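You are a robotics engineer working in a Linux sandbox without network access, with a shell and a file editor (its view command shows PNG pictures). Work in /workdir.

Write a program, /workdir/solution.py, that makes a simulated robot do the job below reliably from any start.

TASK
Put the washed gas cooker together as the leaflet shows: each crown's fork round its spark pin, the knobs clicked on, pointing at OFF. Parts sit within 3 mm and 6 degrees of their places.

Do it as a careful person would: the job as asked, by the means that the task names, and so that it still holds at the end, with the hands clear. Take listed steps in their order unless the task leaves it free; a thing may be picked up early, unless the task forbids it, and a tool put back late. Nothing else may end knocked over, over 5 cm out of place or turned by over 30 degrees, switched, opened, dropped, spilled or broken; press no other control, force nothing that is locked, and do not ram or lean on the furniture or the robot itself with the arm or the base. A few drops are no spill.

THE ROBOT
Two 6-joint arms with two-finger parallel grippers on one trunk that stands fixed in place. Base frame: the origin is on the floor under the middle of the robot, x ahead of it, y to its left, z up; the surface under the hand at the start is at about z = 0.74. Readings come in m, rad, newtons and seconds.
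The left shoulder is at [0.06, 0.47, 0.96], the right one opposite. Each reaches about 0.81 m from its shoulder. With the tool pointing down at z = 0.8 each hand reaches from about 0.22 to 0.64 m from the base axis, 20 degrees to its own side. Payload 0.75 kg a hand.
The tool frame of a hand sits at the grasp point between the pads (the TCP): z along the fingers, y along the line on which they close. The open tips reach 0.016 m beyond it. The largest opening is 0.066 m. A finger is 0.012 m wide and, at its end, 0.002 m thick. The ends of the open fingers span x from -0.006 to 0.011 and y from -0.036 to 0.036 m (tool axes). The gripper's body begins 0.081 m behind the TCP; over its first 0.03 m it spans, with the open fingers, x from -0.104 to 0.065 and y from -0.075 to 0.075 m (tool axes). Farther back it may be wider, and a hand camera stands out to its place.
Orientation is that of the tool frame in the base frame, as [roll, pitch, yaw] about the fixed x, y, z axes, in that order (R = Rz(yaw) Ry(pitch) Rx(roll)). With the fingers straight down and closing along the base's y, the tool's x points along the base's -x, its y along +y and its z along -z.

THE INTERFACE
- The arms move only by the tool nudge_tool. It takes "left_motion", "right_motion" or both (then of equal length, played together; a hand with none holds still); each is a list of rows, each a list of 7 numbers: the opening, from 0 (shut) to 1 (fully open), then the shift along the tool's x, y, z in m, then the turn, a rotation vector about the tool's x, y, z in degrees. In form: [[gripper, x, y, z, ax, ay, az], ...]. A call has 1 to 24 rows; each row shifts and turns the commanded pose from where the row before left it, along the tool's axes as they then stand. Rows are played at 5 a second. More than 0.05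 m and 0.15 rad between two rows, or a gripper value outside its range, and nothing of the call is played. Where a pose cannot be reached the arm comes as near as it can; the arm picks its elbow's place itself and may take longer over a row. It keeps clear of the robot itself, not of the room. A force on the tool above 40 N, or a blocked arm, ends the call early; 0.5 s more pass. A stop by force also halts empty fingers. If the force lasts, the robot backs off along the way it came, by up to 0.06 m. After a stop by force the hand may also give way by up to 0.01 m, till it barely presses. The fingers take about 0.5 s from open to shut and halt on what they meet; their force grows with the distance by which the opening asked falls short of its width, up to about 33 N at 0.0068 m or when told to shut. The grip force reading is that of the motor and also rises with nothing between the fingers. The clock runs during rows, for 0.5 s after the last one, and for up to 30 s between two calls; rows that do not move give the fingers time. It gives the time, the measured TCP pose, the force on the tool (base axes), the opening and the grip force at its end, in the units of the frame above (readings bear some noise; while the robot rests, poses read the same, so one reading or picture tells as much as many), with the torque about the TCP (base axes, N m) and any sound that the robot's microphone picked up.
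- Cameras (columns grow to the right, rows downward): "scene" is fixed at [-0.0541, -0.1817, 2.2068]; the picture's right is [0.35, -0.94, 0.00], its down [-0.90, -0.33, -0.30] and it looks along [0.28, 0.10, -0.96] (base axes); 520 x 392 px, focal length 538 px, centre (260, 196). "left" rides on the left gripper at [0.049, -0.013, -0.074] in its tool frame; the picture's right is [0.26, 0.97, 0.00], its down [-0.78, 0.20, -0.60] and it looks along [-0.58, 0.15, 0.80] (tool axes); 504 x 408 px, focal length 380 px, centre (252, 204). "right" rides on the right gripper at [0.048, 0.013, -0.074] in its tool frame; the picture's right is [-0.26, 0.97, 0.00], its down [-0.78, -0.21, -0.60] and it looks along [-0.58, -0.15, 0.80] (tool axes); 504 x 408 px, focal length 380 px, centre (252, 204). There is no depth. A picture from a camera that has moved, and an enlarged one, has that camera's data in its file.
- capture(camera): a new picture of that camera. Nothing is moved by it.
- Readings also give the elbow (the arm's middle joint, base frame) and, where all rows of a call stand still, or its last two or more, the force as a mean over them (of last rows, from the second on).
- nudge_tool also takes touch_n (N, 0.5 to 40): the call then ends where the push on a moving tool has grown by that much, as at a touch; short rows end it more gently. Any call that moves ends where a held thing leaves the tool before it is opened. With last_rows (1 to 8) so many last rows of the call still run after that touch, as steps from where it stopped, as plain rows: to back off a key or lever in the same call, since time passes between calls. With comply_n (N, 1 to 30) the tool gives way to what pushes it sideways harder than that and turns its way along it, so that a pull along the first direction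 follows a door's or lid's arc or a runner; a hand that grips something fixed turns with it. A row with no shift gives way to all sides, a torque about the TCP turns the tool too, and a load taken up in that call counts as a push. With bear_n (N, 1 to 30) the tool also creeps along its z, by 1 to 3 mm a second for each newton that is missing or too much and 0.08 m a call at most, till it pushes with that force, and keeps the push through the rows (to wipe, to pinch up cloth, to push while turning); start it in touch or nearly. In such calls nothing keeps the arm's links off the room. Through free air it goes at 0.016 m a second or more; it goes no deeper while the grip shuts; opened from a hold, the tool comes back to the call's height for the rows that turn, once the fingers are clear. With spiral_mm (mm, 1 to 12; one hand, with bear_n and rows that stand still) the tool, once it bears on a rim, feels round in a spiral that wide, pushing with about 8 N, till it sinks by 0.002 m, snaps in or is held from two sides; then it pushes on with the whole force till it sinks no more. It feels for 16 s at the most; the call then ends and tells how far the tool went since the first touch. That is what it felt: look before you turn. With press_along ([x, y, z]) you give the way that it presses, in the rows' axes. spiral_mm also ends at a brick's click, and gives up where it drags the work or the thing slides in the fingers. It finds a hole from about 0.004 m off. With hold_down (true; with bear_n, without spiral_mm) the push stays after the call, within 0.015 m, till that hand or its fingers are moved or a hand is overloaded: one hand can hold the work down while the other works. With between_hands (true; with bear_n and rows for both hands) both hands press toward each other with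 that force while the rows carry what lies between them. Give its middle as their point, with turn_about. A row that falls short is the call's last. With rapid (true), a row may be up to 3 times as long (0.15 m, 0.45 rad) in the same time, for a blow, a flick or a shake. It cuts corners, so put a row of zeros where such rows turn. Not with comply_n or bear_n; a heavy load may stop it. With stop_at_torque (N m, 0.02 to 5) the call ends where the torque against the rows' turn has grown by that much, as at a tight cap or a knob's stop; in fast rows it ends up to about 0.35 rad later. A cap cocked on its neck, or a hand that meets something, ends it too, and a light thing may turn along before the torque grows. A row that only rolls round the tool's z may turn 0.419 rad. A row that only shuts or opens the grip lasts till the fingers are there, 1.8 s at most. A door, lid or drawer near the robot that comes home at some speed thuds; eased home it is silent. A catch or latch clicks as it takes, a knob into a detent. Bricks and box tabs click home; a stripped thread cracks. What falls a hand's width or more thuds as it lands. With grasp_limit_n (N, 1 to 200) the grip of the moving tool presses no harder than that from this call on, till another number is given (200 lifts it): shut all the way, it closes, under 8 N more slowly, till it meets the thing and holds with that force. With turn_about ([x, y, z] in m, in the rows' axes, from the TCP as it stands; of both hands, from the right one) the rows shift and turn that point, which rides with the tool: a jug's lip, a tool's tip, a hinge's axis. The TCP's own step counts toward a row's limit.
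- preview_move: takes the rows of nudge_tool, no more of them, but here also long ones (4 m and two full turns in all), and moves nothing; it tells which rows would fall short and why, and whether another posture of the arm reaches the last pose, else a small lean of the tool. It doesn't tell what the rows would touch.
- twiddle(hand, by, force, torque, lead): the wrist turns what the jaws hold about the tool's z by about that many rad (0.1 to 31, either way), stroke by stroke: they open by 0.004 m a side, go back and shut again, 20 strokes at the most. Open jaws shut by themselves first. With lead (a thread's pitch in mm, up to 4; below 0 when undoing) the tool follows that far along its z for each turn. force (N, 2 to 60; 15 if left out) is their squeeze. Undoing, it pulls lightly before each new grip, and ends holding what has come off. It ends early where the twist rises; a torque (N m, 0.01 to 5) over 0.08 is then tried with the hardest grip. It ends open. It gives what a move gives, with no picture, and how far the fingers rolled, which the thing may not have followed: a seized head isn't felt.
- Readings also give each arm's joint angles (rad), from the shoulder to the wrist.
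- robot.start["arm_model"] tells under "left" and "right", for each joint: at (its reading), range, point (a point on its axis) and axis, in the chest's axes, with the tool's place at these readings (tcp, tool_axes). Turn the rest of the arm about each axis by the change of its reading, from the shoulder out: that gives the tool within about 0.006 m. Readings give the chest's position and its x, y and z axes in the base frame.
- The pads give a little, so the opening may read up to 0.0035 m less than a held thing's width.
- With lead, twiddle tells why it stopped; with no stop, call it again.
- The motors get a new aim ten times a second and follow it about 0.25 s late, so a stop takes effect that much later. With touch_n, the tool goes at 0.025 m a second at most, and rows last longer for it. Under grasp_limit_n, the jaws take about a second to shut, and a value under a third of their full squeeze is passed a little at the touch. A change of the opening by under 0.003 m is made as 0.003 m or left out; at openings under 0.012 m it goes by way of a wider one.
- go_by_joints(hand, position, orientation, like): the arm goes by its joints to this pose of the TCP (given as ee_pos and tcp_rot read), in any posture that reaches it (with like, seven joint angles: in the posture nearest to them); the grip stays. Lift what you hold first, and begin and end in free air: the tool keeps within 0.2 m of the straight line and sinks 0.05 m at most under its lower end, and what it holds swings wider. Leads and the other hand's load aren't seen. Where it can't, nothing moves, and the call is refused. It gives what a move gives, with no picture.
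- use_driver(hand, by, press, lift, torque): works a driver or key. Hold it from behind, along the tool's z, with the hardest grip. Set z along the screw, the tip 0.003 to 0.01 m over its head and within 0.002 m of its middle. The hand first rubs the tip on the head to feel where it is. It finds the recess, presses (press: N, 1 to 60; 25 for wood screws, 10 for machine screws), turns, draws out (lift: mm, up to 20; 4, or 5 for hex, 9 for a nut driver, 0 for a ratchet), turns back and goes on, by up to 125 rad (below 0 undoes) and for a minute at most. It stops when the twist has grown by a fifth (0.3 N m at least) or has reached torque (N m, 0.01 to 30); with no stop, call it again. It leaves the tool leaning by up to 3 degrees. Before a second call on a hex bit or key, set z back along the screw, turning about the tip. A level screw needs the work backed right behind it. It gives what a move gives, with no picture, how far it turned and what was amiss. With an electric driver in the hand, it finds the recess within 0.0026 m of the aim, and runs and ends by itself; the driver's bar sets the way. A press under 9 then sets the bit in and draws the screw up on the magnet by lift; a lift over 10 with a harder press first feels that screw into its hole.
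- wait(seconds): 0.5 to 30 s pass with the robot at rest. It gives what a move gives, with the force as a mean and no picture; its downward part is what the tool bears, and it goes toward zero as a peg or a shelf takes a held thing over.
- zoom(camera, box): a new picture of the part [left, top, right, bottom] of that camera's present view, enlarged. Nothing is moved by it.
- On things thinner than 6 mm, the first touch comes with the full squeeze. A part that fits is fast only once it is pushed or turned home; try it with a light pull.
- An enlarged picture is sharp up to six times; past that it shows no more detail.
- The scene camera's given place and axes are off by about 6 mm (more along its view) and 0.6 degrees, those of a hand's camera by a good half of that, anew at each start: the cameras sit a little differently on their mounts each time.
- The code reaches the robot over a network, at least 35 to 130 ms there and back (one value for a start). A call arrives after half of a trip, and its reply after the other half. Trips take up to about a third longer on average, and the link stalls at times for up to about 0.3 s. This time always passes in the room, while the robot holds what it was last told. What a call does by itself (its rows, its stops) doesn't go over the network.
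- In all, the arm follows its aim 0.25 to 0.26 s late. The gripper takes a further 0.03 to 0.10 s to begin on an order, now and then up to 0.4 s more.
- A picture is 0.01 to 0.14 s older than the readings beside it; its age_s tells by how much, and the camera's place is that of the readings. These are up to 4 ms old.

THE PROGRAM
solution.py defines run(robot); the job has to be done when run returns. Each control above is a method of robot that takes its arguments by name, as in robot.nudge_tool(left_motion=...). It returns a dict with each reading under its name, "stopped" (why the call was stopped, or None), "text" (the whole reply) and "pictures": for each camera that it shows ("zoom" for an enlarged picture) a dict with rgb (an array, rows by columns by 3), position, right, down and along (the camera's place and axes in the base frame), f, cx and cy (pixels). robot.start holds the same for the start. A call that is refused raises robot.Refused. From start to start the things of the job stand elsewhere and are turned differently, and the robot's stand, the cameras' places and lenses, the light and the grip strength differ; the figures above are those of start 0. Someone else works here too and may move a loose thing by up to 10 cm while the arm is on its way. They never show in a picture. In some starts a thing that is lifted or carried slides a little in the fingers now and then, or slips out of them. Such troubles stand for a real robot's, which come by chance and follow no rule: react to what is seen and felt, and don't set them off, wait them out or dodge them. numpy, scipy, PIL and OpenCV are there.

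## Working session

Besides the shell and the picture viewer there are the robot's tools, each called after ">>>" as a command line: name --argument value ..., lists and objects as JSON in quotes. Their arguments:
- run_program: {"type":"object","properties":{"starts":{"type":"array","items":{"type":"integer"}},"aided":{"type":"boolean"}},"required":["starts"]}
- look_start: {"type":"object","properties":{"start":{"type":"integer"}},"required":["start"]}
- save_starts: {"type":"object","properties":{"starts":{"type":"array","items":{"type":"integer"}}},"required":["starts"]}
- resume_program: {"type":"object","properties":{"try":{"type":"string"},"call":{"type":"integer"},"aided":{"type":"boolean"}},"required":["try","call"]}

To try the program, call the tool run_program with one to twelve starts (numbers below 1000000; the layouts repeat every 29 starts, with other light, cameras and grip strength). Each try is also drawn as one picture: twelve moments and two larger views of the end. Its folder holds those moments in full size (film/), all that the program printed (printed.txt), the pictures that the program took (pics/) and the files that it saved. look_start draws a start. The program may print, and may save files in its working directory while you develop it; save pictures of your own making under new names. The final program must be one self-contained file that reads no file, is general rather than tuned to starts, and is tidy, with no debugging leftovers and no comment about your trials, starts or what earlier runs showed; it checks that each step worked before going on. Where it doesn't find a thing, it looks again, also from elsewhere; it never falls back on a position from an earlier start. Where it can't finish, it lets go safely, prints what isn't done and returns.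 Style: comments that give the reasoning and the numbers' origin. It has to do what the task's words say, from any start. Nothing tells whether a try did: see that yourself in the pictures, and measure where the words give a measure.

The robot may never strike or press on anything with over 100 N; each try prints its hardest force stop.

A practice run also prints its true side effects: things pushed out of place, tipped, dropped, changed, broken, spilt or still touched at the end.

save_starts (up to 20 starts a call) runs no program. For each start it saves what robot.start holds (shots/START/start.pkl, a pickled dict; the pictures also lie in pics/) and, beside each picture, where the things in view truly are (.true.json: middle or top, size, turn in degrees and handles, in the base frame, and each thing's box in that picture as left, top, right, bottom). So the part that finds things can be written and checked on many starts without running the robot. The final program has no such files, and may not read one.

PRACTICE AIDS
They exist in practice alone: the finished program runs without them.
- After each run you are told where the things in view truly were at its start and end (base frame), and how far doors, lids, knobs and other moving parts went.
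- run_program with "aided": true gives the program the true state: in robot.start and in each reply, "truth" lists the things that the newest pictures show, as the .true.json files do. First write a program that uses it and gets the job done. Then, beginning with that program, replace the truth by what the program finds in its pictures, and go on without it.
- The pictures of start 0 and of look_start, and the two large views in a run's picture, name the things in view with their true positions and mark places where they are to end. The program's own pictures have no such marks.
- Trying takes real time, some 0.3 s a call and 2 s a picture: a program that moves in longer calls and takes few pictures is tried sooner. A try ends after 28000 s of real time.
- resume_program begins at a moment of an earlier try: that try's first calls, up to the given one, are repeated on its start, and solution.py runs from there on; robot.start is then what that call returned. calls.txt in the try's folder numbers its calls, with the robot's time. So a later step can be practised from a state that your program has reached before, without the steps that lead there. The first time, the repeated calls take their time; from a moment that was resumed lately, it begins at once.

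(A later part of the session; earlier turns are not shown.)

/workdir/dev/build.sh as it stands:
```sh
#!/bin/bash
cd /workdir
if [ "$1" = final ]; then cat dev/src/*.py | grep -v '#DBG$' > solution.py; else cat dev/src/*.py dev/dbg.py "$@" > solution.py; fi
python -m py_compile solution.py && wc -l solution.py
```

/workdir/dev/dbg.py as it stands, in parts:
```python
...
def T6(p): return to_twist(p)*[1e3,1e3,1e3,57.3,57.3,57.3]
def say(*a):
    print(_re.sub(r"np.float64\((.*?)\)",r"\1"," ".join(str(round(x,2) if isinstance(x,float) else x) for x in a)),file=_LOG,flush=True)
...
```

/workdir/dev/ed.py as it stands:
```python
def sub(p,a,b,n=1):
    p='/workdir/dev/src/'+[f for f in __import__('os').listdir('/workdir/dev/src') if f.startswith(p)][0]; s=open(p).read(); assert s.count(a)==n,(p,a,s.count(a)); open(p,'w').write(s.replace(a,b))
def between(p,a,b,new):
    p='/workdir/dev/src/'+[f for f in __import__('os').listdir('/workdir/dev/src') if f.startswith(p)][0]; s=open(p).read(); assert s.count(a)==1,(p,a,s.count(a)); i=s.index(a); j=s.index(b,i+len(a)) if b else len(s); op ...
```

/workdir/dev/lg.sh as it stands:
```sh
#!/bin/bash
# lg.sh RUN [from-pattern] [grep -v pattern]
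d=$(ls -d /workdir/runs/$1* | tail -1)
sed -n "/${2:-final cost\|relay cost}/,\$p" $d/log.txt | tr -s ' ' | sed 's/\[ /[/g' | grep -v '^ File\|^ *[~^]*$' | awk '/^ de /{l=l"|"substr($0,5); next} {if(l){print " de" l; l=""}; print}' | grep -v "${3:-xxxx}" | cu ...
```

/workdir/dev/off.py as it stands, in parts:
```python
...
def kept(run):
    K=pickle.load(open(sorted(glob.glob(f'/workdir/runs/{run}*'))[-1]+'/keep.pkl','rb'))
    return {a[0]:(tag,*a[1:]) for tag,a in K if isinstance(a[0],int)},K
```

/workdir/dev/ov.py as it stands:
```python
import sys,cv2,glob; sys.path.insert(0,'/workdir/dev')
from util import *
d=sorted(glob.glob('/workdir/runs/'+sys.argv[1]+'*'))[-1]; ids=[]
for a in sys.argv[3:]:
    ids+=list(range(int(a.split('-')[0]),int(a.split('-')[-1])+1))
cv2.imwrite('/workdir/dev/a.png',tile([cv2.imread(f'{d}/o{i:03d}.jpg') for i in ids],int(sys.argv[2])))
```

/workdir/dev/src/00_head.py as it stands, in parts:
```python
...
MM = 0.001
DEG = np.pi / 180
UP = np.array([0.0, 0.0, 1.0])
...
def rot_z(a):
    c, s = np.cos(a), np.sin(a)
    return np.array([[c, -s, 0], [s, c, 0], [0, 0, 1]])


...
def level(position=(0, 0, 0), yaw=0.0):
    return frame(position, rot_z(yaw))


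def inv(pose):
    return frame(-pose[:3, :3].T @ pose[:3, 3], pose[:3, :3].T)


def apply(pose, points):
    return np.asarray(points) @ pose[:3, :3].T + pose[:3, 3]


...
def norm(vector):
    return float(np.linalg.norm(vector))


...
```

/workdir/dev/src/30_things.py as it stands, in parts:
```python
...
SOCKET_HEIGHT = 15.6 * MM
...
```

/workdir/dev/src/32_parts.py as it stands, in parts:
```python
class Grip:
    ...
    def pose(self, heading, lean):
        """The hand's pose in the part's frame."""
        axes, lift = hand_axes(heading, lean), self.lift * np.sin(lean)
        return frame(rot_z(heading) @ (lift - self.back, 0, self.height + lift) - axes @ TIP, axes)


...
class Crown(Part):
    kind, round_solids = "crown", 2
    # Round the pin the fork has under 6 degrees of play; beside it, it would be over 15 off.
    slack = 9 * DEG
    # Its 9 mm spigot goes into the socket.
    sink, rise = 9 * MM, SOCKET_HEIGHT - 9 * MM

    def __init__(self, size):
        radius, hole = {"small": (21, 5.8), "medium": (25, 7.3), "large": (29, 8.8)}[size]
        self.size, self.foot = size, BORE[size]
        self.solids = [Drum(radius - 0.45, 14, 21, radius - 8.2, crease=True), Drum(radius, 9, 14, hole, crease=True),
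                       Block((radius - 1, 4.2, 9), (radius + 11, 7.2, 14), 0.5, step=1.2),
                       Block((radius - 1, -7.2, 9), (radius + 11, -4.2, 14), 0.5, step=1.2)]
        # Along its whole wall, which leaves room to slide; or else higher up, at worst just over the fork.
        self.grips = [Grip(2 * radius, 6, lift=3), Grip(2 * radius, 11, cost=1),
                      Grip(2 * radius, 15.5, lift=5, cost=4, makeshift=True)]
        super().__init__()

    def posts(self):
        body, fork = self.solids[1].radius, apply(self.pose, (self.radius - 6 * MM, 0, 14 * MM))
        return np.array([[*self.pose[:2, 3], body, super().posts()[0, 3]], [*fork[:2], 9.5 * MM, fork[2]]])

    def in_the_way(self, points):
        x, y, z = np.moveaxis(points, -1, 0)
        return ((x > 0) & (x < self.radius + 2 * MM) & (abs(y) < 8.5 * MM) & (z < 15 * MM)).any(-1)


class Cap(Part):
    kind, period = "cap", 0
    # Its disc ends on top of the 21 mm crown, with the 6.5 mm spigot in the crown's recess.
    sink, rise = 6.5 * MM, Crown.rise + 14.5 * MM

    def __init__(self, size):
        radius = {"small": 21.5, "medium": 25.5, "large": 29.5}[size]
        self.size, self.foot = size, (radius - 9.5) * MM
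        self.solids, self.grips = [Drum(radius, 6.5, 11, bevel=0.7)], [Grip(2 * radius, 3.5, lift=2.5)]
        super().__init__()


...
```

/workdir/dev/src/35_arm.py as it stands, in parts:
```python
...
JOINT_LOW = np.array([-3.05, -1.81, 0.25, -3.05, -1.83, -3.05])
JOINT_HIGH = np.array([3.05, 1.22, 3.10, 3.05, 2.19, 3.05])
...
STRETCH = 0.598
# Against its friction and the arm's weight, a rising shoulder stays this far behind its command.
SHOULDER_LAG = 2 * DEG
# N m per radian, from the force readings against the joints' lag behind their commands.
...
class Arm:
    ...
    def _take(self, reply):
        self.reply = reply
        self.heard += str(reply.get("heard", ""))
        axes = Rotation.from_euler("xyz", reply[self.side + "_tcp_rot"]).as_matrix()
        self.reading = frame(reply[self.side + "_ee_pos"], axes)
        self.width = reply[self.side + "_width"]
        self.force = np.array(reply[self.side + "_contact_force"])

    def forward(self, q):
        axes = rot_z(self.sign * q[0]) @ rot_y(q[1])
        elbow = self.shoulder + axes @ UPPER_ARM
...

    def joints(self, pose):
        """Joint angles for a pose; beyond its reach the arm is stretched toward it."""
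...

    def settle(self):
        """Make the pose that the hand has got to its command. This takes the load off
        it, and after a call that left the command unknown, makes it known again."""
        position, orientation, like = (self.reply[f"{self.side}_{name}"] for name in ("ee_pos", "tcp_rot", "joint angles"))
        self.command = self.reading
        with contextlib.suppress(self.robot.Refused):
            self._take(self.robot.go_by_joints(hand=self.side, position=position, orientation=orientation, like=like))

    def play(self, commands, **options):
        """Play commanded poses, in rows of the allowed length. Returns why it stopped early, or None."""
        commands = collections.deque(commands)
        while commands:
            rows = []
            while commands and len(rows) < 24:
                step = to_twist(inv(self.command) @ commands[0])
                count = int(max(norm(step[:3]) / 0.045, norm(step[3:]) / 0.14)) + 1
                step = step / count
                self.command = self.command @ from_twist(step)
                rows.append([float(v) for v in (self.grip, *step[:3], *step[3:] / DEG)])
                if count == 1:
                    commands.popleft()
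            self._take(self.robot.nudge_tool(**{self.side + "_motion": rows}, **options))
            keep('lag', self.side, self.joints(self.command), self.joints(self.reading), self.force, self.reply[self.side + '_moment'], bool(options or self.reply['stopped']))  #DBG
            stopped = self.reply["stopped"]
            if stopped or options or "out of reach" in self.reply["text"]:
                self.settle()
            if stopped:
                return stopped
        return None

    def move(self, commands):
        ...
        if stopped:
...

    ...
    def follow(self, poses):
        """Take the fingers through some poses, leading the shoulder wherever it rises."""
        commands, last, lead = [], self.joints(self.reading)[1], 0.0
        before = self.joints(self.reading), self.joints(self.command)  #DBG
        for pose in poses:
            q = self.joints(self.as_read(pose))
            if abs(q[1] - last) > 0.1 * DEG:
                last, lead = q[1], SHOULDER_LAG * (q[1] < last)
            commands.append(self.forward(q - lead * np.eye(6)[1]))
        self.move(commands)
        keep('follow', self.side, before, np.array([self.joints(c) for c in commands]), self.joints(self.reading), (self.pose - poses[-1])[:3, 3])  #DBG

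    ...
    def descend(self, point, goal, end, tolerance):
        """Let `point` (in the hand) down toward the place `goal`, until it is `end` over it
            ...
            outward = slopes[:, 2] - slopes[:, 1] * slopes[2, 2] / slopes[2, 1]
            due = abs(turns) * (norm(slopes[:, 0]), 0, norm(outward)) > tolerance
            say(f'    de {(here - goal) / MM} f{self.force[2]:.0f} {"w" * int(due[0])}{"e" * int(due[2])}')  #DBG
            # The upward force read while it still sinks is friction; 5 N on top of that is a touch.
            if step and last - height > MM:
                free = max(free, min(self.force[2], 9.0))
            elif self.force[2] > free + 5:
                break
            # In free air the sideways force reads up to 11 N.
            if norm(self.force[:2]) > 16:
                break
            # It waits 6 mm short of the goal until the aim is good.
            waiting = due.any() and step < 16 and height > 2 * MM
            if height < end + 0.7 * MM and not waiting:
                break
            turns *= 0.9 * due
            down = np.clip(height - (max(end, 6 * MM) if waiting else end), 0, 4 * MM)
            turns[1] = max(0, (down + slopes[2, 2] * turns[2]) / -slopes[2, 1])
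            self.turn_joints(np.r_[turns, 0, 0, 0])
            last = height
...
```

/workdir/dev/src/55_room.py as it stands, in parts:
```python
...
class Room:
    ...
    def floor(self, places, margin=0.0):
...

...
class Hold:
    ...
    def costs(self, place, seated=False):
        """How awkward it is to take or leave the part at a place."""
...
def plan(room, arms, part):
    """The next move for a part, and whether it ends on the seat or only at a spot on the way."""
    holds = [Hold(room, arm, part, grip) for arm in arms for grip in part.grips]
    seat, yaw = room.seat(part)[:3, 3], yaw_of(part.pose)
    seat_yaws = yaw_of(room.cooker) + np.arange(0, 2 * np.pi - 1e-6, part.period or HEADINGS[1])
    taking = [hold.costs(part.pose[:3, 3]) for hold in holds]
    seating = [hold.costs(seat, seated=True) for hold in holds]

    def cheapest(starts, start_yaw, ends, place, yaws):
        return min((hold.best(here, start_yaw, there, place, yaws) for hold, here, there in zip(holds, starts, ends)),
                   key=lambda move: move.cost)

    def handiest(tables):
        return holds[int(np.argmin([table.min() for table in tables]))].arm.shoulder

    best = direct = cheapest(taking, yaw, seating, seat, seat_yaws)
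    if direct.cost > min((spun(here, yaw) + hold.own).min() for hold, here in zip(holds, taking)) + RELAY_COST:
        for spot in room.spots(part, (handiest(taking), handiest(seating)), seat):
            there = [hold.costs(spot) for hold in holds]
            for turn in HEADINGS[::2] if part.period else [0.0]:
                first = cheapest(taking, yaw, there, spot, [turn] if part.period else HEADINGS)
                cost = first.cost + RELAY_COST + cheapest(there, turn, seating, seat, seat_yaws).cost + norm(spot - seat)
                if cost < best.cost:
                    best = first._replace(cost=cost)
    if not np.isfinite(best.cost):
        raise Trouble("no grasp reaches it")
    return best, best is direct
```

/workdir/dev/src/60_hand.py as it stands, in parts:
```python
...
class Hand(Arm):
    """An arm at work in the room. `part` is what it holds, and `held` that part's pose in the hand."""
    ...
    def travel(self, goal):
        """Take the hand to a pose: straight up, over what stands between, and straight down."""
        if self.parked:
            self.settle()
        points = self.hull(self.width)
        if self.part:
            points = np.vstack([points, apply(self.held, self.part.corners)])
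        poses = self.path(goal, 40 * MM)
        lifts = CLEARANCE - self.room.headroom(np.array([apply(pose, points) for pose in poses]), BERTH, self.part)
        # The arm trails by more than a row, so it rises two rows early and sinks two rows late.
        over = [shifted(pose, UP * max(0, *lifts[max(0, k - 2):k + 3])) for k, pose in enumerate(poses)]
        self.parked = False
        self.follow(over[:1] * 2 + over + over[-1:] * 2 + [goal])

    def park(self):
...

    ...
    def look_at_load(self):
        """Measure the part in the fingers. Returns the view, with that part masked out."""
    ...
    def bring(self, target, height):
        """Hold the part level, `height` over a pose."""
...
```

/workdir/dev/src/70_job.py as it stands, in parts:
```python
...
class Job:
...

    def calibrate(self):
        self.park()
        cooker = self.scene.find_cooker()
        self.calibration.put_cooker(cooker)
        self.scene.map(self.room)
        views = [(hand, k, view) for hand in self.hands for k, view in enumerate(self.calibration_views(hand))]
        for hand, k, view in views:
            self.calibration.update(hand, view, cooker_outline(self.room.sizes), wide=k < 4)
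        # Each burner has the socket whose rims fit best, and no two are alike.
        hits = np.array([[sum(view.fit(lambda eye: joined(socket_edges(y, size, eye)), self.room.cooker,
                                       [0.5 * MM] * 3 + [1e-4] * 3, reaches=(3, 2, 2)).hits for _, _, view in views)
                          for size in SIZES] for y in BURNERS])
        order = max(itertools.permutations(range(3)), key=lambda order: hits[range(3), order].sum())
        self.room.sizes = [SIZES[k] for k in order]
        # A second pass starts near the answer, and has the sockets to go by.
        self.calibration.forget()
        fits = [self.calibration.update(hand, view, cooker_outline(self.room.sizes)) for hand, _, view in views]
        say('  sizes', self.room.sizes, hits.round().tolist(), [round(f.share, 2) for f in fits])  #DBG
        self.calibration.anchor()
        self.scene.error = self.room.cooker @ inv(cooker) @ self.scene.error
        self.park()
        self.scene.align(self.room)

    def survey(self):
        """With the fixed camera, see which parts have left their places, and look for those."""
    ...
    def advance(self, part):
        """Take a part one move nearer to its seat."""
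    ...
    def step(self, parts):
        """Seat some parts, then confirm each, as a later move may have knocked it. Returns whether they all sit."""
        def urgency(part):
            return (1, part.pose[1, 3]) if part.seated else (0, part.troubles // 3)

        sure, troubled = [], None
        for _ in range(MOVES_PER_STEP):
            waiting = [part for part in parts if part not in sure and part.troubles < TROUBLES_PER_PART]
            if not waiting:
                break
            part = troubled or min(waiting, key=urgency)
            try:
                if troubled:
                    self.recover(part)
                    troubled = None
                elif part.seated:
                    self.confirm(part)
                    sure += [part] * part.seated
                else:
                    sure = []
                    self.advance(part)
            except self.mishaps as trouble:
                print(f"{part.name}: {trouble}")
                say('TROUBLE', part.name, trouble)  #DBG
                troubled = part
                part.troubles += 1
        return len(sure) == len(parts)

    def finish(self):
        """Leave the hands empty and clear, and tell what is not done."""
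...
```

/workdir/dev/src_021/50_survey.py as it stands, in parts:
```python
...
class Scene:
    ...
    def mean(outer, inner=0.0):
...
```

View /workdir/dev/a.png

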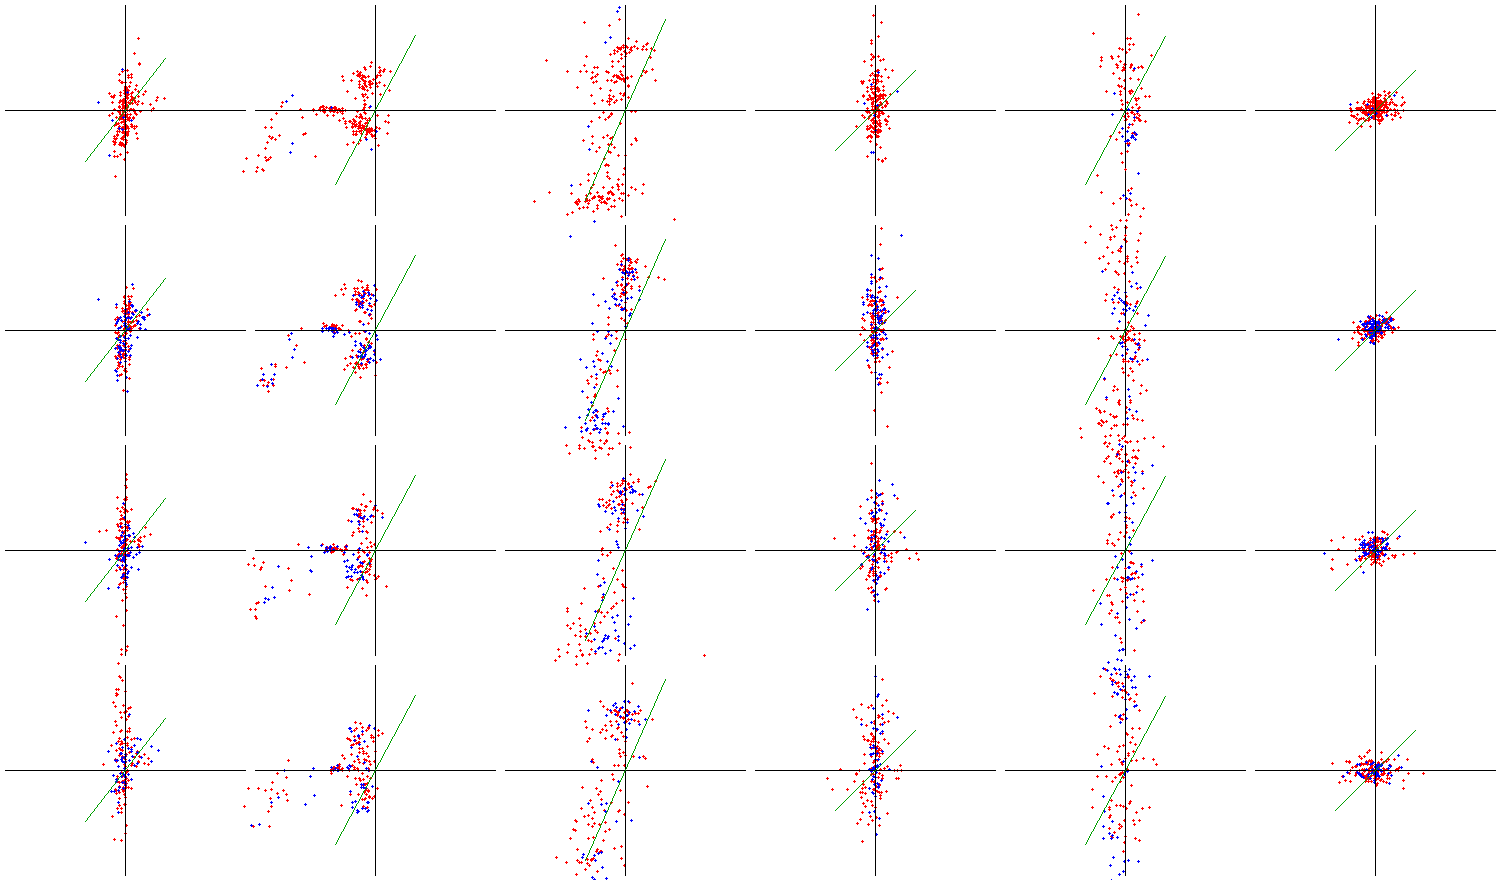

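```bash
cd /workdir; cat > dev/t36.py <<'E'
from off import *
np.set_printoptions(linewidth=200,suppress=True,precision=1)
for run in sys.argv[1:]:
  N,K=kept(run)
  for side in('left','right'):
    L=[x for t,x in K if t=='lag' and x[0]==side][10:]; o=f'{run} {side[0]}'
    for j in(1,2,0,4):
      for sg in(-1,1):
        R=[(b[1][j]-b[2][j], .306*np.sin(b[2][1]+.197)+.3*np.sin(b[2][1]+b[2][2])) for a,b in zip(L,L[1:]) if .004<sg*(b[2][j]-a[2][j])<.1 and sg*(b[1][j]-a[1][j])>0 and norm(b[2]-a[2])<.2]
        if len(R)>2:
            R=np.array(R); o+=f" | q{j}{'-+'[sg>0]} n{len(R)} {np.median(R[:,0])*1e3:.0f}±{R[:,0].std()*1e3:.0f}"
            if j==1 and np.ptp(R[:,1])>.05: o+=f" sl{np.polyfit(R[:,1],R[:,0],1)[0]*100:.0f} r{R[:,1].mean():.2f}"
    print(o)
E
python dev/t36.py 023_start3 023_start7 023_start11 023_start15; dev/lg.sh 023_start3 'final cost\|relay cost' 'xxx' 330 | grep -B3 -A22 'width' | head -40
```

```text
023_start3 l | q1- n35 -52±22 sl-8 r0.49 | q1+ n78 -6±4 sl-5 r0.55 | q2- n39 -9±6 | q2+ n25 -4±9 | q0- n8 -4±2 | q0+ n16 2±3 | q4- n37 -6±7 | q4+ n39 3±6
023_start3 r
023_start7 l | q1- n22 -50±23 sl-4 r0.55 | q1+ n41 -8±3 sl-2 r0.55 | q2- n26 -8±8 | q2+ n16 3±8 | q0- n9 -3±2 | q0+ n11 3±1 | q4- n19 -6±6 | q4+ n25 3±6
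023_start7 r | q1- n8 -53±3 | q1+ n32 -6±3 | q2- n19 -14±6 | q0- n6 -3±1 | q0+ n5 4±0 | q4- n19 -1±4 | q4+ n10 4±4
023_start11 l | q1- n14 -59±2 | q1+ n36 -7±3 | q2- n20 -17±8 | q2+ n9 -4±8 | q4- n10 -1±5 | q4+ n15 -6±4
023_start11 r | q1- n8 -51±15 sl-10 r0.47 | q1+ n19 -8±2 | q2- n7 -8±4 | q2+ n4 -6±4 | q0+ n6 2±2 | q4- n8 -4±3 | q4+ n11 3±2
023_start15 l | q1- n12 -53±6 | q1+ n35 -7±4 sl-6 r0.58 | q2- n14 -17±8 | q2+ n11 -11±10 | q0- n4 -3±2 | q4- n13 -3±5 | q4+ n13 3±6
023_start15 r | q1- n5 -52±6 | q1+ n16 -9±3 | q2- n4 -8±8 | q4- n9 -3±5 | q4+ n6 2±9
 anew left True cost 0.1 lean 0 1.57
 de|[-0. 0.6 20.8] f4 e|[5.1 -0.7 17.8] f3 |[5.2 -0.8 13.7] f4 |[3.8 -1. 9.8] f4 |[3.4 -0.5 7.3] f4 |[1.7 0. 2.6] f3 |[1.4 0.8 0.6] f4 
 at grasp [-1.9 0.1 -0.5 -0.1 1. 0.2] tip [1.4 0.8 0.6]
 width 40.7 42.0
 [50/c308] held small crown share 0.55 hits 207 [0.1 0. 0.9 -0.3 0.2 0.4]
 [51/c311] held small crown share 0.38 hits 144 [0.1 0.2 0.1 0.3 -0.4 -1.3]
 [52/c311] cooker share 0.78 hits 116 [0.2 -1. -0.2 0.1 0.3 0. ]
 de|[2.1 -0.3 15.2] f4 e|[1.8 0. 10.2] f4 |[0.4 -0. 6.3] f0 
 [53/c316] held small crown share 0.47 hits 178 [-0. 0.1 0.2 0.2 0.2 1.6]
 [54/c316] cooker share 0.71 hits 66 [0.2 -0.3 -0.4 -0. 0.1 0. ]
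 hover [0.5 0.7 15. 0.6 0.4 1.9]
 de|[0.4 0.7 6. ] f0 we|[1.5 -0.6 6.2] f2 w|[1.9 -0.6 6.2] f2 w|[2. -0.8 6.2] f2 w|[2. -1.3 6.2] f2 |[1.6 -1.3 4.4] f3 e|[-0.1 -1.6 2.6] f2 w|[0.1 -1.4 2.4] f2 w|[0.7 -0.7 2.2] f2 |[0.9 1.5 -1.1] f2 w|[0.8 1.3 -3.3] f5 w|[0.9 1.3 -4.7] f2 w
 mouth -4.72 [0.9 1.3 4.3 1.6 1. 1.7]
 sink [0.9 1.4 2.3 1.7 1.1 1.8] [-3.6 6.2 3.1]
 sink [1.1 0.9 2. 1.7 1. 1.7] [-2.5 6.3 8.4]
 end [1.1 0.9 2. 1.7 1. 1.7]
 opened [-0.5 0.6 -2.5]
 [55/c334] check small crown share 0.54 hits 219 [-0.9 -0.6 -1.1 -1. -1.5 -1. ]
 [56/c334] cooker share 0.80 hits 230 [-0.1 -0.5 -0.2 -0.1 0.1 0. ]
 OFF SEAT [-0.1 -0. 1. 0.6 -0.4] 0.7
medium crown left relay cost 3.1 lean 15 grip 0 t=623
 [57/c336] find medium crown share 0.58 hits 249 [6.3 -0.1 -0.7 -0.1 -0.3 1.8]
 anew left False cost 3.1 lean 15 6.78
 de|[2.4 -1.1 24.8] f4 e|[3. -1.6 16.2] f3 e
 at grasp [-7.3 -1.2 -14.8 -0.1 -0.1 -0.1] tip [3. -1.6 16.2]
TROUBLE medium crown a finger came down on something
```

```bash
cd /workdir/dev; cat > p4.py <<'E'
from ed import *
sub('35','''# Against its friction and the arm's weight, a rising shoulder stays this far behind its command.
SHOULDER_LAG = 2 * DEG''','''# Under the arm's weight the joints rest this far below their commands. Against its
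# friction, a rising shoulder stays behind by SHOULDER_LAG more.
SAG = np.array([0, 1.0, 0.4, 0, 0, 0]) * DEG
SHOULDER_LAG = 2.3 * DEG''')
between('35','    def settle(self','    def play(self','''    def settle(self):
        """Command the hand to stay where it has got to. This takes the load off it,
        and after a call that left the command unknown, makes it known again."""
        self.command = self.forward(np.clip(self.joints(self.reading) - SAG, JOINT_LOW, JOINT_HIGH))
        try:
            self._take(self.robot.go_by_joints(
                hand=self.side, position=self.command[:3, 3].tolist(), like=self.reply[self.side + "_joint angles"],
                orientation=Rotation.from_matrix(self.command[:3, :3]).as_euler("xyz").tolist()))
        except self.robot.Refused:
            say('   REFUSED settle', _tb.format_exc()[-200:])  #DBG
            self.command = self.reading

''')
sub('35','commands.append(self.forward(q - lead * np.eye(6)[1]))','commands.append(self.forward(np.clip(q - SAG - lead * np.eye(6)[1], JOINT_LOW, JOINT_HIGH)))')
sub('35','''            # In free air the sideways force reads up to 11 N.
            if norm(self.force[:2]) > 16:
                break
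''','''            # Friction alone keeps waist and elbow within 1.3 degrees; more, and they push on something.
            if step and abs(self.joints(self.command) + SAG - self.joints(self.reading))[[0, 2]].max() > 1.8 * DEG:
                say('    WOUND', (self.joints(self.command) + SAG - self.joints(self.reading)) / DEG, self.force)  #DBG
                break
''')
sub('60','''        if self.parked:
            self.settle()
        points''','''        if self.parked is not False:
            self.settle()
        points''')
sub('60','''        if self.parked is not False:
''','''        if self.parked:
''')
sub('70','''    def calibrate(self):
        self.park()''','''    def calibrate(self):
        for hand in self.hands:
            hand.settle()
        self.park()''')
sub('70','''                    sure += [part] * part.seated
''','''                    sure += [part] if part.seated else []
''')
E
python p4.py; cd ..; dev/build.sh
```

```text
1742 solution.py
```

>>> run_program --starts '[3]' --aided true

```text
start 3: the program ran to its end; ended at 670 s after 446 calls; force stops 1, the hardest at 40 N; side effects: none; picture: runs/024_start3/film.png
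truly, at the start (base frame, m): table-top gas cooker middle [0.392, 0.108, 0.781], turned -90.0 degrees; large flame crown middle [0.591, 0.053, 0.75], turned -73.0 degrees; large flame cap middle [0.613, -0.086, 0.746], turned -177.0 degrees; round pot support middle [0.365, 0.467, 0.763], turned 176.0 degrees; small flame crown middle [0.582, 0.348, 0.75], turned 63.0 degrees; small flame cap middle [0.638, 0.17, 0.746], turned -71.0 degrees; round pot support middle [0.56, 0.509, 0.763], turned 132.0 degrees; medium flame crown middle [0.645, 0.249, 0.75], turned 115.0 degrees; medium flame cap middle [0.562, 0.163, 0.746], turned -105.0 degrees; round pot support middle [0.346, -0.352, 0.763], turned -12.0 degrees; gas knob middle [0.462, -0.224, 0.753], turned 86.0 degrees; gas knob middle [0.385, -0.212, 0.753], turned -45.0 degrees; gas knob middle [0.59, -0.211, 0.753], turned -145.0 degrees
truly, at the end (base frame, m): table-top gas cooker middle [0.392, 0.108, 0.781], turned -90.0 degrees; large flame crown middle [0.407, 0.273, 0.815], turned -87.0 degrees; large flame cap middle [0.401, 0.273, 0.826], turned -132.0 degrees; round pot support middle [0.365, 0.467, 0.763], turned 176.0 degrees; small flame crown middle [0.409, 0.108, 0.815], turned -90.0 degrees; small flame cap middle [0.638, 0.17, 0.746], turned -71.0 degrees; round pot support middle [0.56, 0.509, 0.763], turned 132.0 degrees; medium flame crown middle [0.41, -0.056, 0.815], turned -89.0 degrees; medium flame cap middle [0.404, -0.056, 0.826], turned -149.0 degrees; round pot support middle [0.346, -0.352, 0.763], turned -12.0 degrees; gas knob middle [0.462, -0.224, 0.753], turned 86.0 degrees; gas knob middle [0.385, -0.212, 0.753], turned -45.0 degrees; gas knob middle [0.59, -0.211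, 0.753], turned -145.0 degrees
small cap: no grasp reaches it
small cap: no grasp reaches it
small cap: no grasp reaches it
small cap: no grasp reaches it
small cap: no grasp reaches it
small cap: no grasp reaches it
small cap: no grasp reaches it
small cap: no grasp reaches it
Not done: a small cap is not on its seat.
Not done: a pot support is not on its seat.
Not done: a pot support is not on its seat.
Not done: a pot support is not on its seat.
Not done: a knob is not on its seat.
Not done: a knob is not on its seat.
Not done: a knob is not on its seat.
```

```bash
cd /workdir; dev/lg.sh 024_start3 'final cost\|relay cost' '^ de \|held\|cooker sh\|width\|sink' 190 | awk '/^small cap/{c++} c<3' | cut -c1-190 | sed -n 1,200p | grep -v 'blob' | head -120
```

```text
small crown left final cost 0.1 lean 0 grip 0 t=40
 [14/c55] find small crown share 0.62 hits 255 [2.4 4. 0.4 -0. -0.1 -1.4]
 anew left True cost 0.1 lean 0 1.41
 de|[3. 1. 22.3] f4 we|[4.8 0.3 16.8] f3 e|[4.1 0. 12.4] f4 |[3.8 0.3 8.1] f4 |[2.3 0.8 4.2] f4 |[1. 1. -0.8] f3 
 at grasp [-1.5 0.3 0.9 -0.6 0.9 0.5] tip [1. 1. -0.8]
 de|[-0.6 0.6 14.1] f4 e|[-1.8 1.6 7.5] f1 e|[1.1 -1.1 7.4] f0 
 hover [1.3 -0.8 16.9 0.4 0.6 0.4]
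 de|[1.3 -0.7 7.9] f0 e|[1.6 -1. 6. ] f0 |[2. -0.4 2.6] f1 we|[1.9 -0.5 2.4] f2 we|[1.1 0.5 0.3] f2 w|[0.8 1. -0.5] f4 w|[0.5 1. -2. ] f3 w|[0.8 0.9 -2.9] f4 w|[0.8 0.9 -3.4] f4 w
 mouth -3.4 [0.8 0.9 5.6 1.3 0.9 0.1]
 end [0.9 0.7 1.9 1.4 0.8 0. ]
 opened [0.5 0.4 0.3]
 [20/c87] check small crown share 0.56 hits 227 [-0.8 -0.2 -1.6 -0.6 -0.8 -0.2]
 OFF SEAT [0.2 0.2 0.8 0.7 -0.3] -0.12
medium crown left relay cost 3.2 lean 15 grip 0 t=145
 [22/c89] find medium crown share 0.59 hits 252 [5.7 -1. -1.3 0.1 -0.4 2.2]
 anew left False cost 3.1 lean 15 7.22
 de|[-0.3 0. 18.6] f2 e|[5.2 -1.9 17.1] f2 |[3.5 -1.6 12.5] f3 |[2.2 -1. 8.8] f3 |[2.4 -1.1 5.4] f3 |[1.2 -0.6 2.8] f4 |[0.3 -0.1 0.4] f4 
 at grasp [-0.6 -0.1 -0.2 -0.2 0.8 -0.1] tip [0.3 -0.1 0.4]
 de|[0.4 -1.9 23.4] f5 e|[-0.3 -1.3 14.3] f1 |[-0.8 -1.6 12. ] f4 |[-0.9 -1.4 7.5] f3 |[-2.1 1.1 2.1] f1 |[-2.1 1.3 0.7] f5 |[-1.9 -0.1 0.8] f7 |[-1.1 -1. 0.5] f11 
 opened [0.1 0. 0.2]
 [24/c114] find medium crown share 0.53 hits 228 [0.1 1.1 -0.1 0.6 1. -0.5]
medium crown right final cost 0.1 lean 0 grip 0 t=99
 [25/c118] find medium crown share 0.54 hits 196 [-2.8 1.7 1.4 0. 0.1 -1.5]
 de|[2.6 4.2 25.3] f5 |[1.7 3.1 19.4] f2 e|[1.8 2.9 16.5] f4 |[0.7 1.3 11.3] f1 e|[0.4 0.2 8.1] f3 e|[-0.1 -0.4 4.4] f2 e|[0.7 0.9 3.1] f0 |[1.1 1.4 2.3] f3 |[0.3 0.2 -1.9] f1 
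 at grasp [-0.2 -0.7 2. -1.2 0.8 0.1] tip [0.3 0.2 -1.9]
 de|[2.4 1.2 15.1] f4 |[1.1 -0.1 9.2] f0 
 hover [1.3 -0.8 17.6 0.1 0.1 -0.1]
 de|[1.4 -0.7 8.6] f0 we|[0.1 -1.3 4.8] f0 we|[0.4 1. 3.4] f-1 |[0.8 1.6 3.1] f3 e|[1. 2.2 1.7] f4 e|[0.8 2. 1.3] f11 we
 mouth 1.29 [0.8 2. 10.3 -0. 0.3 -0.1]
 STOP 145 stopped in row 24 (right hand): the force on the tool passed its limit at 40 N (the readings are from after the stop); the commanded pose is now the measured one 228.2
 spiral [1.7 2.6 3.6] [0.7 2.7 10.3 -0.1 0.6 -0.7]
 spiral [0.9 4.5 3.7] [0.6 16.9 10.6 0.8 -0.5 -1.7]
 de|[-1.9 -3.3 14.9] f-2 e|[0.7 -1.1 17.1] f-2 e|[4.6 3.4 22.9] f-1 |[4.5 3.3 19.7] f-0 |[4.3 3.2 16.8] f0 |[4.4 3.2 12.7] f0 e|[3.5 2.7 9.7] f2 
 hover [3.6 2.1 18.8 0.8 -0.6 0. ]
 de|[3.6 2.2 9.8] f2 we|[2.1 0.6 5.6] f0 w|[1.7 0.1 4.1] f-1 w|[0.6 1.3 3.9] f2 |[1. 2.5 3.7] f4 we|[0.4 1.8 1.5] f8 we|[0.4 1.8 1.4] f11 we|[0.3 1.7 1.4] f12 we|[0.2 1.6 1.4] f16 we
 mouth 1.37 [0.2 1.6 10.4 0.4 -0. -0.1]
 spiral [5.4 6.2 3.1] [-0.8 0.7 1.6 0.4 -0. -0.3]
 end [-0.8 0.7 1.6 0.4 -0. -0.3]
 opened [0. -0. -0.2]
 [35/c176] check medium crown share 0.63 hits 215 [1.2 0.2 -1.2 0.7 -1.2 1.1]
 OFF SEAT [0.1 0.8 0.7 1.1 -1.2] 0.9
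large crown left final cost 3.2 lean 25 grip 0 t=192
 [37/c181] find large crown share 0.62 hits 252 [-3.8 2.5 -1.1 -0.1 0.3 0.6]
 anew left True cost 3.0 lean 25 0.7
 de|[-1.1 -0.1 21.8] f4 e|[1.8 -3.9 17.1] f4 w|[1. -3.4 14. ] f3 w|[0.3 -0.9 8.1] f3 e|[1. -0.6 6.2] f4 |[2.3 -1.2 5.6] f4 |[0.5 1.2 -1.8] f4 
 at grasp [1. 1.2 1.5 -0.3 0.5 -0.3] tip [0.5 1.2 -1.8]
 de|[-0.6 0. 12.6] f5 e|[-0.4 0.3 6.4] f3 e|[3.4 -0.2 6.2] f1 
 hover [3.5 -0.4 14.7 0.3 0.1 0.5]
 de|[3.5 -0.4 5.7] f1 we|[3.7 0. 5.3] f1 we|[3.6 -1.2 5.5] f4 e|[2.1 -0.8 4. ] f4 e|[2.3 -1.5 4.1] f5 e|[1.5 -0.6 3.5] f2 |[-0.1 0. 0.8] f3 |[-0.9 1. -3.4] f4 e
 mouth -3.38 [-0.9 1. 5.6 1.1 1.6 0.5]
 end [-0.9 1.1 1.3 0.9 1.7 0.5]
 opened [0.1 -1.1 0.8]
 [43/c213] check large crown share 0.60 hits 243 [-0.1 -0.6 -1.1 -0.9 -2.1 3.2]
 OFF SEAT [-0.9 0.6 1.1 -0.1 -0.2] 3.58
 [45/c217] check medium crown share 0.55 hits 220 [2.5 2.8 -4.2 2.2 -0.4 0.8]
 OFF SEAT [2.3 3.1 -3.4 2.9 -1.9] 1.72
 [47/c219] check medium crown share 0.49 hits 193 [-0.8 -1.7 2.5 -1.9 1.3 -1.7]
 OFF SEAT [0.9 0.7 -1.2 1.1 -0.9] 0.05
 [49/c223] check small crown share 0.65 hits 264 [-0.2 0.9 -0.8 -0.6 0.1 -2.3]
 OFF SEAT [-0.1 -0. 0.5 0.5 -0.5] -2.52
 [51/c225] check large crown share 0.59 hits 236 [-0.1 -1.1 0.3 0.3 0. -6.5]
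 OFF SEAT [-1. -0. 1.5 0.6 -0.5] -2.94
small cap left final cost 1.3 lean 20 grip 0 t=343
 [53/c227] find small cap share 0.91 hits 73 [-3.4 0.1 -3.3 -0.2 -0.8 0. ]
TROUBLE small cap no grasp reaches it
 opened [0.1 0.1 -0.7]
 [54/c235] seen small cap share 0.85 hits 68 [-0.7 2. 0.2 0.1 -0.1 -0. ]
small cap left final cost 1.3 lean 20 grip 0 t=359
 [55/c239] find small cap share 0.91 hits 72 [-3.6 0. -3.4 -0.2 -0.8 0. ]
TROUBLE small cap no grasp reaches it
 opened [-0.4 0.2 -0.2]
 [56/c249] seen small cap share 0.98 hits 78 [3.9 -1. -5.3 -0.3 -1.1 -0. ]
TROUBLE small cap no grasp reaches it
 opened [-0. -0.2 -0.5]
 [57/c256] seen small cap share 0.83 hits 67 [-0.7 2. 0.2 0.1 -0.1 0. ]
medium cap left final cost 0.9 lean 15 grip 0 t=397
 [58/c259] find medium cap share 0.84 hits 67 [-2.7 0.3 -3.3 -0.3 -0.8 0. ]
 anew left False cost 2.4 lean 5 10.47
 de|[-0.8 -0.4 21.1] f3 e|[4.3 -3.2 16.7] f3 |[3.8 -3. 12.6] f4 |[3. -2.2 8.9] f2 |[3.3 -2.3 6.8] f3 e|[1.1 -0.7 3.4] f3 |[0.1 -0.2 -0.3] f4 
 at grasp [-0.5 -0.2 0.4 -0.2 1.2 0.2] tip [0.1 -0.2 -0.3]
 de|[0.1 -0.7 19.2] f4 e|[-0.6 0.1 10.9] f2 |[-1.2 -0.3 8.8] f2 |[-2.4 0.2 4.7] f2 |[-2.8 0.8 0.1] f1 |[-2.8 1.2 -1.9] f1 |[-2.7 1.2 -2. ] f2 |[-2.7 1.1 -2. ] f6 |[-2.7 1. -2. ] f6 |[-2.5 0.
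 opened [-0.1 0.1 0.2]
 [60/c286] find medium cap share 0.98 hits 78 [-0.6 -0.3 0.5 -0.7 -1.2 0. ]
medium cap right final cost 0.0 lean 0 grip 0 t=335
 [61/c290] find medium cap share 0.95 hits 76 [0.8 -1.6 1. -0.8 0. 0. ]
 de|[4.4 3.5 26.3] f4 we|[3.6 3.9 22.5] f5 |[2.6 3. 17.9] f5 |[1.7 1.2 11.4] f3 |[0.3 -1.3 4. ] f1 e|[1.2 0.6 5. ] f0 |[1.2 1.2 3.1] f4 |[0.9 0.8 0.3] f4 
 at grasp [-1.6 -0.5 -0.2 0. 1.6 0. ] tip [0.9 0.8 0.3]
 de|[1.1 -0.8 13.9] f4 e|[-0.5 -2.1 6. ] f0 e|[2. 1. 5.3] f-1 
 hover [0.7 2.2 11.2 -0.1 0. -0.3]
 de|[2.1 1.1 4.7] f-1 we|[2.3 1.3 4.7] f2 we|[2.7 1.9 4.5] f1 we|[0.9 0.3 2.4] f2 |[0. -0.5 0.2] f3 |[-1.5 -0.3 -1.7] f4 we|[-1.9 -1.3 -5.8] f4 e
 mouth -5.77 [-0.4 -2.2 0.7 -1.3 0.1 -0.1]
 end [-0.4 -2.2 0.7 -1.3 0.1 -0.1]
 opened [0.1 -0.1 -0.1]
 [67/c320] check medium cap share 0.93 hits 65 [-0.4 0.5 -1.4 -0.3 -1.5 0. ]
 OFF SEAT [-1.9 -0.6 -0.5 -2.1 -1.5] 0.0
large cap right relay cost 4.4 lean 28 grip 0 t=469
 [69/c322] find large cap share 0.85 hits 57 [-2.3 1. -1.2 0.2 -0.6 0. ]
 anew right False cost 4.4 lean 28 0.66
 de|[0.9 0.5 19.8] f3 e|[1. 3.9 16.5] f4 we|[1.5 3.4 11.1] f5 w|[2.8 2.7 9.4] f4 |[2.4 2.1 5.3] f4 |[2. 1. 0.2] f4 e
 at grasp [-2.3 -0.4 0.9 -0.2 1. 0. ] tip [2. 1. 0.2]
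 de|[0.7 0.7 20.5] f2 e|[-0.4 -1.6 9.7] f2 e|[0.8 0.7 5.6] f2 |[0.5 1.6 3.4] f3 |[0.3 2.2 1. ] f2 |[0.4 2.4 1. ] f4 |[0.7 2.8 0.6] f6 |[0.8 2.8 0.5] f11 
 opened [-0.4 -0.4 -0. ]
 [71/c346] find large cap share 0.89 hits 65 [-0.2 1. -0.2 0.9 -1.3 0. ]
large cap left final cost 0.0 lean 0 grip 0 t=437
 [72/c350] find large cap share 0.98 hits 79 [1.4 1.2 -1.5 -0.5 -0.2 0. ]
 de|[1.5 -0.9 21.2] f2 e|[3.3 -3.2 16.8] f3 |[3.5 -3.4 14.5] f3 |[2.7 -2.5 8.8] f0 |[2.8 -2.2 5.9] f3 |[2.9 -2.5 2.2] f3 e|[1.3 -0.2 -1. ] f3 
 at grasp [-1.6 0.5 1.1 -0.5 1.7 -0.4] tip [1.3 -0.2 -1. ]
 de|[0.3 0.8 13.8] f4 e|[-1.4 1.5 7.1] f1 e|[2.1 -1. 7.2] f-0 
 hover [0.7 -2.8 13.7 0.7 -0.2 -0.3]
 de|[2.5 -1.4 7.2] f-0 |[2.3 -1.3 5.3] f2 e|[2.4 -0.9 4.6] f1 e|[2.4 -0.8 4.5] f3 e|[1.4 -0.1 3.3] f1 |[0.1 0.3 1.3] f3 |[-0. 0.2 -1. ] f6 |[-0.1 0.1 -1.4] f10 |[-0.1 0.2 -1.8] f12 
 mouth -1.78 [0.1 0.2 4.7 1.7 0.3 -0.3]
 spiral [1.7 -1. -0.7] [-0.4 0.3 0.7 -0.9 -1.1 -0.8]
 end [-0.4 0.3 0.7 -0.9 -1.1 -0.8]
 opened [0.1 -0. -0. ]
 [78/c384] check large cap share 0.94 hits 68 [0.4 -0.4 -0.6 1.2 -0.4 0. ]
 OFF SEAT [-0.5 -0. 0.1 0.7 -1.2] 0.0
```

```bash
cd /workdir; cat dev/tr.py; python dev/tr.py 024_start3 28-35 'medium flame crown'; sed -n 143,152p runs/024_start3/calls.txt | cut -c1-260; python dev/ov.py 024_start3 3 29 31 33
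```

```text
from off import *
import sys
N,K=kept(sys.argv[1]); a,b=map(int,sys.argv[2].split('-')); last=None
for n in range(a,b+1):
    if n not in N or not N[n][-1]: continue
    s=[(x['name'].replace('flame ','').replace('round pot ',''),*np.round(np.array(x['centre'])*1e3).astype(int).tolist(),int(x['yaw']),x['tilt']) for x in N[n][-1] if any(w in x['name'] for w in sys.argv[3:])]
    d=[e for e in s if not last or e not in last]; last=s
    if d: print(n,N[n][0],N[n][1],str(d).replace("'",'').replace(',',''))
28 cooker None [(medium crown 413 -57 866 -89 1)]
29 held medium crown [(medium crown 413 -58 831 -89 1)]
31 held medium crown [(medium crown 411 -42 858 -91 1)]
33 held medium crown [(medium crown 415 -54 833 -89 1)]
35 check medium crown [(medium crown 411 -56 815 -89 0)]
143 221.4 s nudge_tool
144 222.2 s go_by_joints
145 228.2 s nudge_tool
146 229.0 s go_by_joints
147 229.7 s go_by_joints
148 244.7 s nudge_tool
149 245.4 s go_by_joints
150 246.8 s nudge_tool
151 246.8 s capture
152 248.1 s nudge_tool
```

View /workdir/dev/a.png

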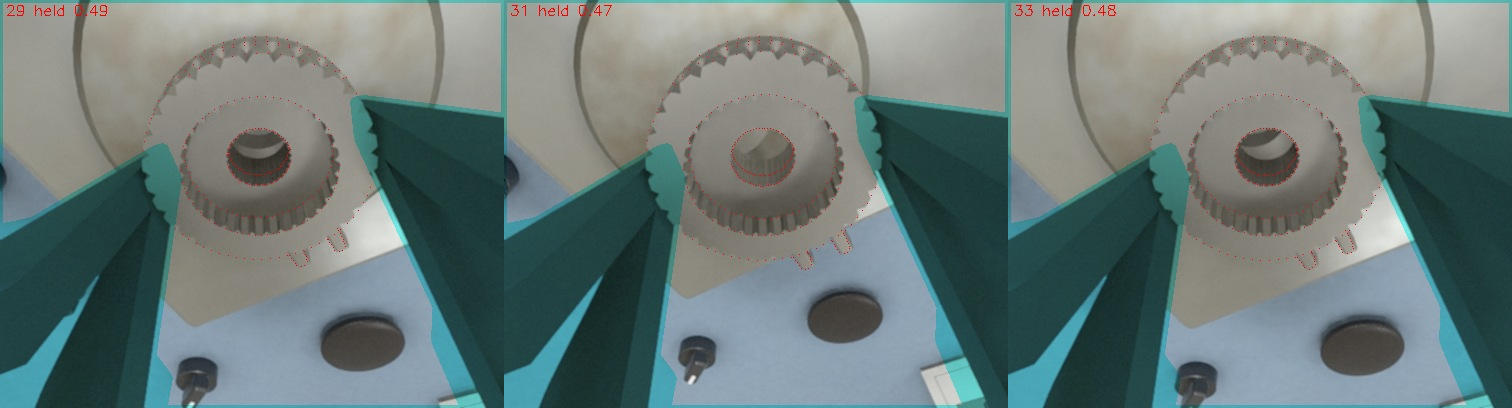

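```bash
cd /workdir/dev; cat > p5.py <<'E'
from ed import *
sub('55','''    taking = [hold.costs(part.pose[:3, 3]) for hold in holds]
''','''    # Its height is the least sure of its measures, and it cannot be lower than what it stands on.
    place = np.r_[part.pose[:2, 3], max(part.pose[2, 3], room.floor(part.pose[:3, 3]))]
    taking = [hold.costs(place) for hold in holds]
''')
sub('32','sink, rise = 9 * MM, SOCKET_HEIGHT - 9 * MM','sink, rise = 9 * MM, 7.6 * MM')
sub('32','''    # Its disc ends on top of the 21 mm crown, with the 6.5 mm spigot in the crown's recess.
    sink, rise = 6.5 * MM, Crown.rise + 14.5 * MM''','''    # Its disc ends on top of the crown, with the 6.5 mm spigot in the crown's recess.
    sink, rise = 6.5 * MM, 21.1 * MM''')
E
python p5.py; cat > e11.py <<'E'
_insert=Hand.insert
def circle_once(self, point, radius, down, rows):
    slopes, base = self.slopes(point), self.joints(self.command)
    cmds=[]
    for k in list(range(1, rows+1)):
        a=2*np.pi*k/rows; turns=np.zeros(6)
        turns[[0,4]]=np.linalg.solve(slopes[:2][:,[0,4]], radius*np.array([np.cos(a),np.sin(a)])*(k<rows))
        turns[1]=down*min(1,2*k/rows)/-slopes[2,1]
        cmds.append(self.forward(base+turns))
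    self.move(cmds)
def wiggle(self,target,pre,radii,rows):
    h=lambda:(self.pose@self.held)[2,3]-target[2,3]
    start,asked,tr=h(),0,[]
    for r in radii:
        down=np.clip(pre-(asked-(start-h())),0,None); asked+=down
        circle_once(self,self.held[:3,3],r*MM,down,rows)
        tr.append(f"{T6(inv(target)@self.pose@self.held)[:3]}f{self.force[2]:.0f}")
        if h()<self.part.sink-2.5*MM: return True,tr
    return False,tr
def insert(self,target):
    ok=_insert(self,target); part=self.part
    if not ok: return ok
    c=target.copy(); c[:2,3]=(c[:2,3]+(self.pose@self.held)[:2,3])/2; say('CENTRE',T6(inv(target)@c))
    n=0
    for off in (1.8,3.0):
      for ang in (0,90,180,270):
        for name,pre,radii,rows in (('A',4*MM,(2,3,4,5,6,7,8,9),12),('B',7*MM,(3,4,5,6,7,8,9,10,11),12)):
            self.settle(); self.rise(); t=c@level(rot_z((ang+45*(off>2))*DEG)@(off*MM,0,0))
            self.look_at_load()
            self.bring(t,part.sink+18*MM); self.bring(t,part.sink+12*MM)
            self.descend(self.held[:3,3],apply(t,UP*part.sink),2*MM,0.7*MM)
            s0=T6(inv(c)@self.pose@self.held)[:3]
            ok,tr=wiggle(self,c,pre,radii,rows)
            say('TRIAL',part.name,name,off,ang,ok,len(tr),s0,' '.join(tr))
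    self.settle(); self.rise(); self.bring(c,part.sink+18*MM); self.bring(c,part.sink+12*MM)
    return _insert(self,c)
Hand.insert=insert
def _run(robot):
    j=Job(robot); j.calibrate(); j.survey()
    for k in (1,4,9):
        p=j.parts[k]
        for _ in range(4):
            if not p.seated: j.advance(p)
    j.finish()
E
cd ..; dev/build.sh dev/e11.py
```

```text
1788 solution.py
```

>>> run_program --starts '[3]' --aided true

```text
start 3: the program ran to its end; ended at 634 s after 520 calls; force stops 1, the hardest at 40 N; side effects: gs cap medium is still touched; picture: runs/025_start3/film.png
truly, at the start (base frame, m): table-top gas cooker middle [0.392, 0.108, 0.781], turned -90.0 degrees; large flame crown middle [0.591, 0.053, 0.75], turned -73.0 degrees; large flame cap middle [0.613, -0.086, 0.746], turned -177.0 degrees; round pot support middle [0.365, 0.467, 0.763], turned 176.0 degrees; small flame crown middle [0.582, 0.348, 0.75], turned 63.0 degrees; small flame cap middle [0.638, 0.17, 0.746], turned -71.0 degrees; round pot support middle [0.56, 0.509, 0.763], turned 132.0 degrees; medium flame crown middle [0.645, 0.249, 0.75], turned 115.0 degrees; medium flame cap middle [0.562, 0.163, 0.746], turned -105.0 degrees; round pot support middle [0.346, -0.352, 0.763], turned -12.0 degrees; gas knob middle [0.462, -0.224, 0.753], turned 86.0 degrees; gas knob middle [0.385, -0.212, 0.753], turned -45.0 degrees; gas knob middle [0.59, -0.211, 0.753], turned -145.0 degrees
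truly, at the end (base frame, m): table-top gas cooker middle [0.391, 0.108, 0.781], turned -90.0 degrees; large flame crown middle [0.591, 0.053, 0.75], turned -73.0 degrees; large flame cap middle [0.613, -0.086, 0.746], turned -177.0 degrees; round pot support middle [0.365, 0.467, 0.763], turned 176.0 degrees; small flame crown middle [0.582, 0.348, 0.75], turned 63.0 degrees; small flame cap middle [0.638, 0.17, 0.746], turned -71.0 degrees; round pot support middle [0.56, 0.509, 0.763], turned 132.0 degrees; medium flame crown middle [0.409, -0.057, 0.815], turned -93.0 degrees; medium flame cap middle [0.398, -0.043, 0.871], turned -134.0 degrees; round pot support middle [0.346, -0.352, 0.763], turned -12.0 degrees; gas knob middle [0.462, -0.224, 0.753], turned 86.0 degrees; gas knob middle [0.385, -0.212, 0.753], turned -45.0 degrees; gas knob middle [0.59, -0.211, 0.753], turned -145.0 degrees
f,c,pre,radii,rows)
          ~~~~~~^^^^^^^^^^^^^^^^^^^^^^^
  File "solution.py", line 1760, in wiggle
    circle_once(self,self.held[:3,3],r*MM,down,rows)
    ~~~~~~~~~~~^^^^^^^^^^^^^^^^^^^^^^^^^^^^^^^^^^^^^
  File "solution.py", line 1754, in circle_once
    self.move(cmds)
    ~~~~~~~~~^^^^^^
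  File "solution.py", line 742, in move
    raise Trouble(f"the {self.side} arm stopped: {stopped}")
<run_path>.Trouble: the left arm stopped: stopped in row 5 (left hand): the force on the tool passed its limit at 40 N (the readings are from after the stop); the commanded pose is now the measured one
```

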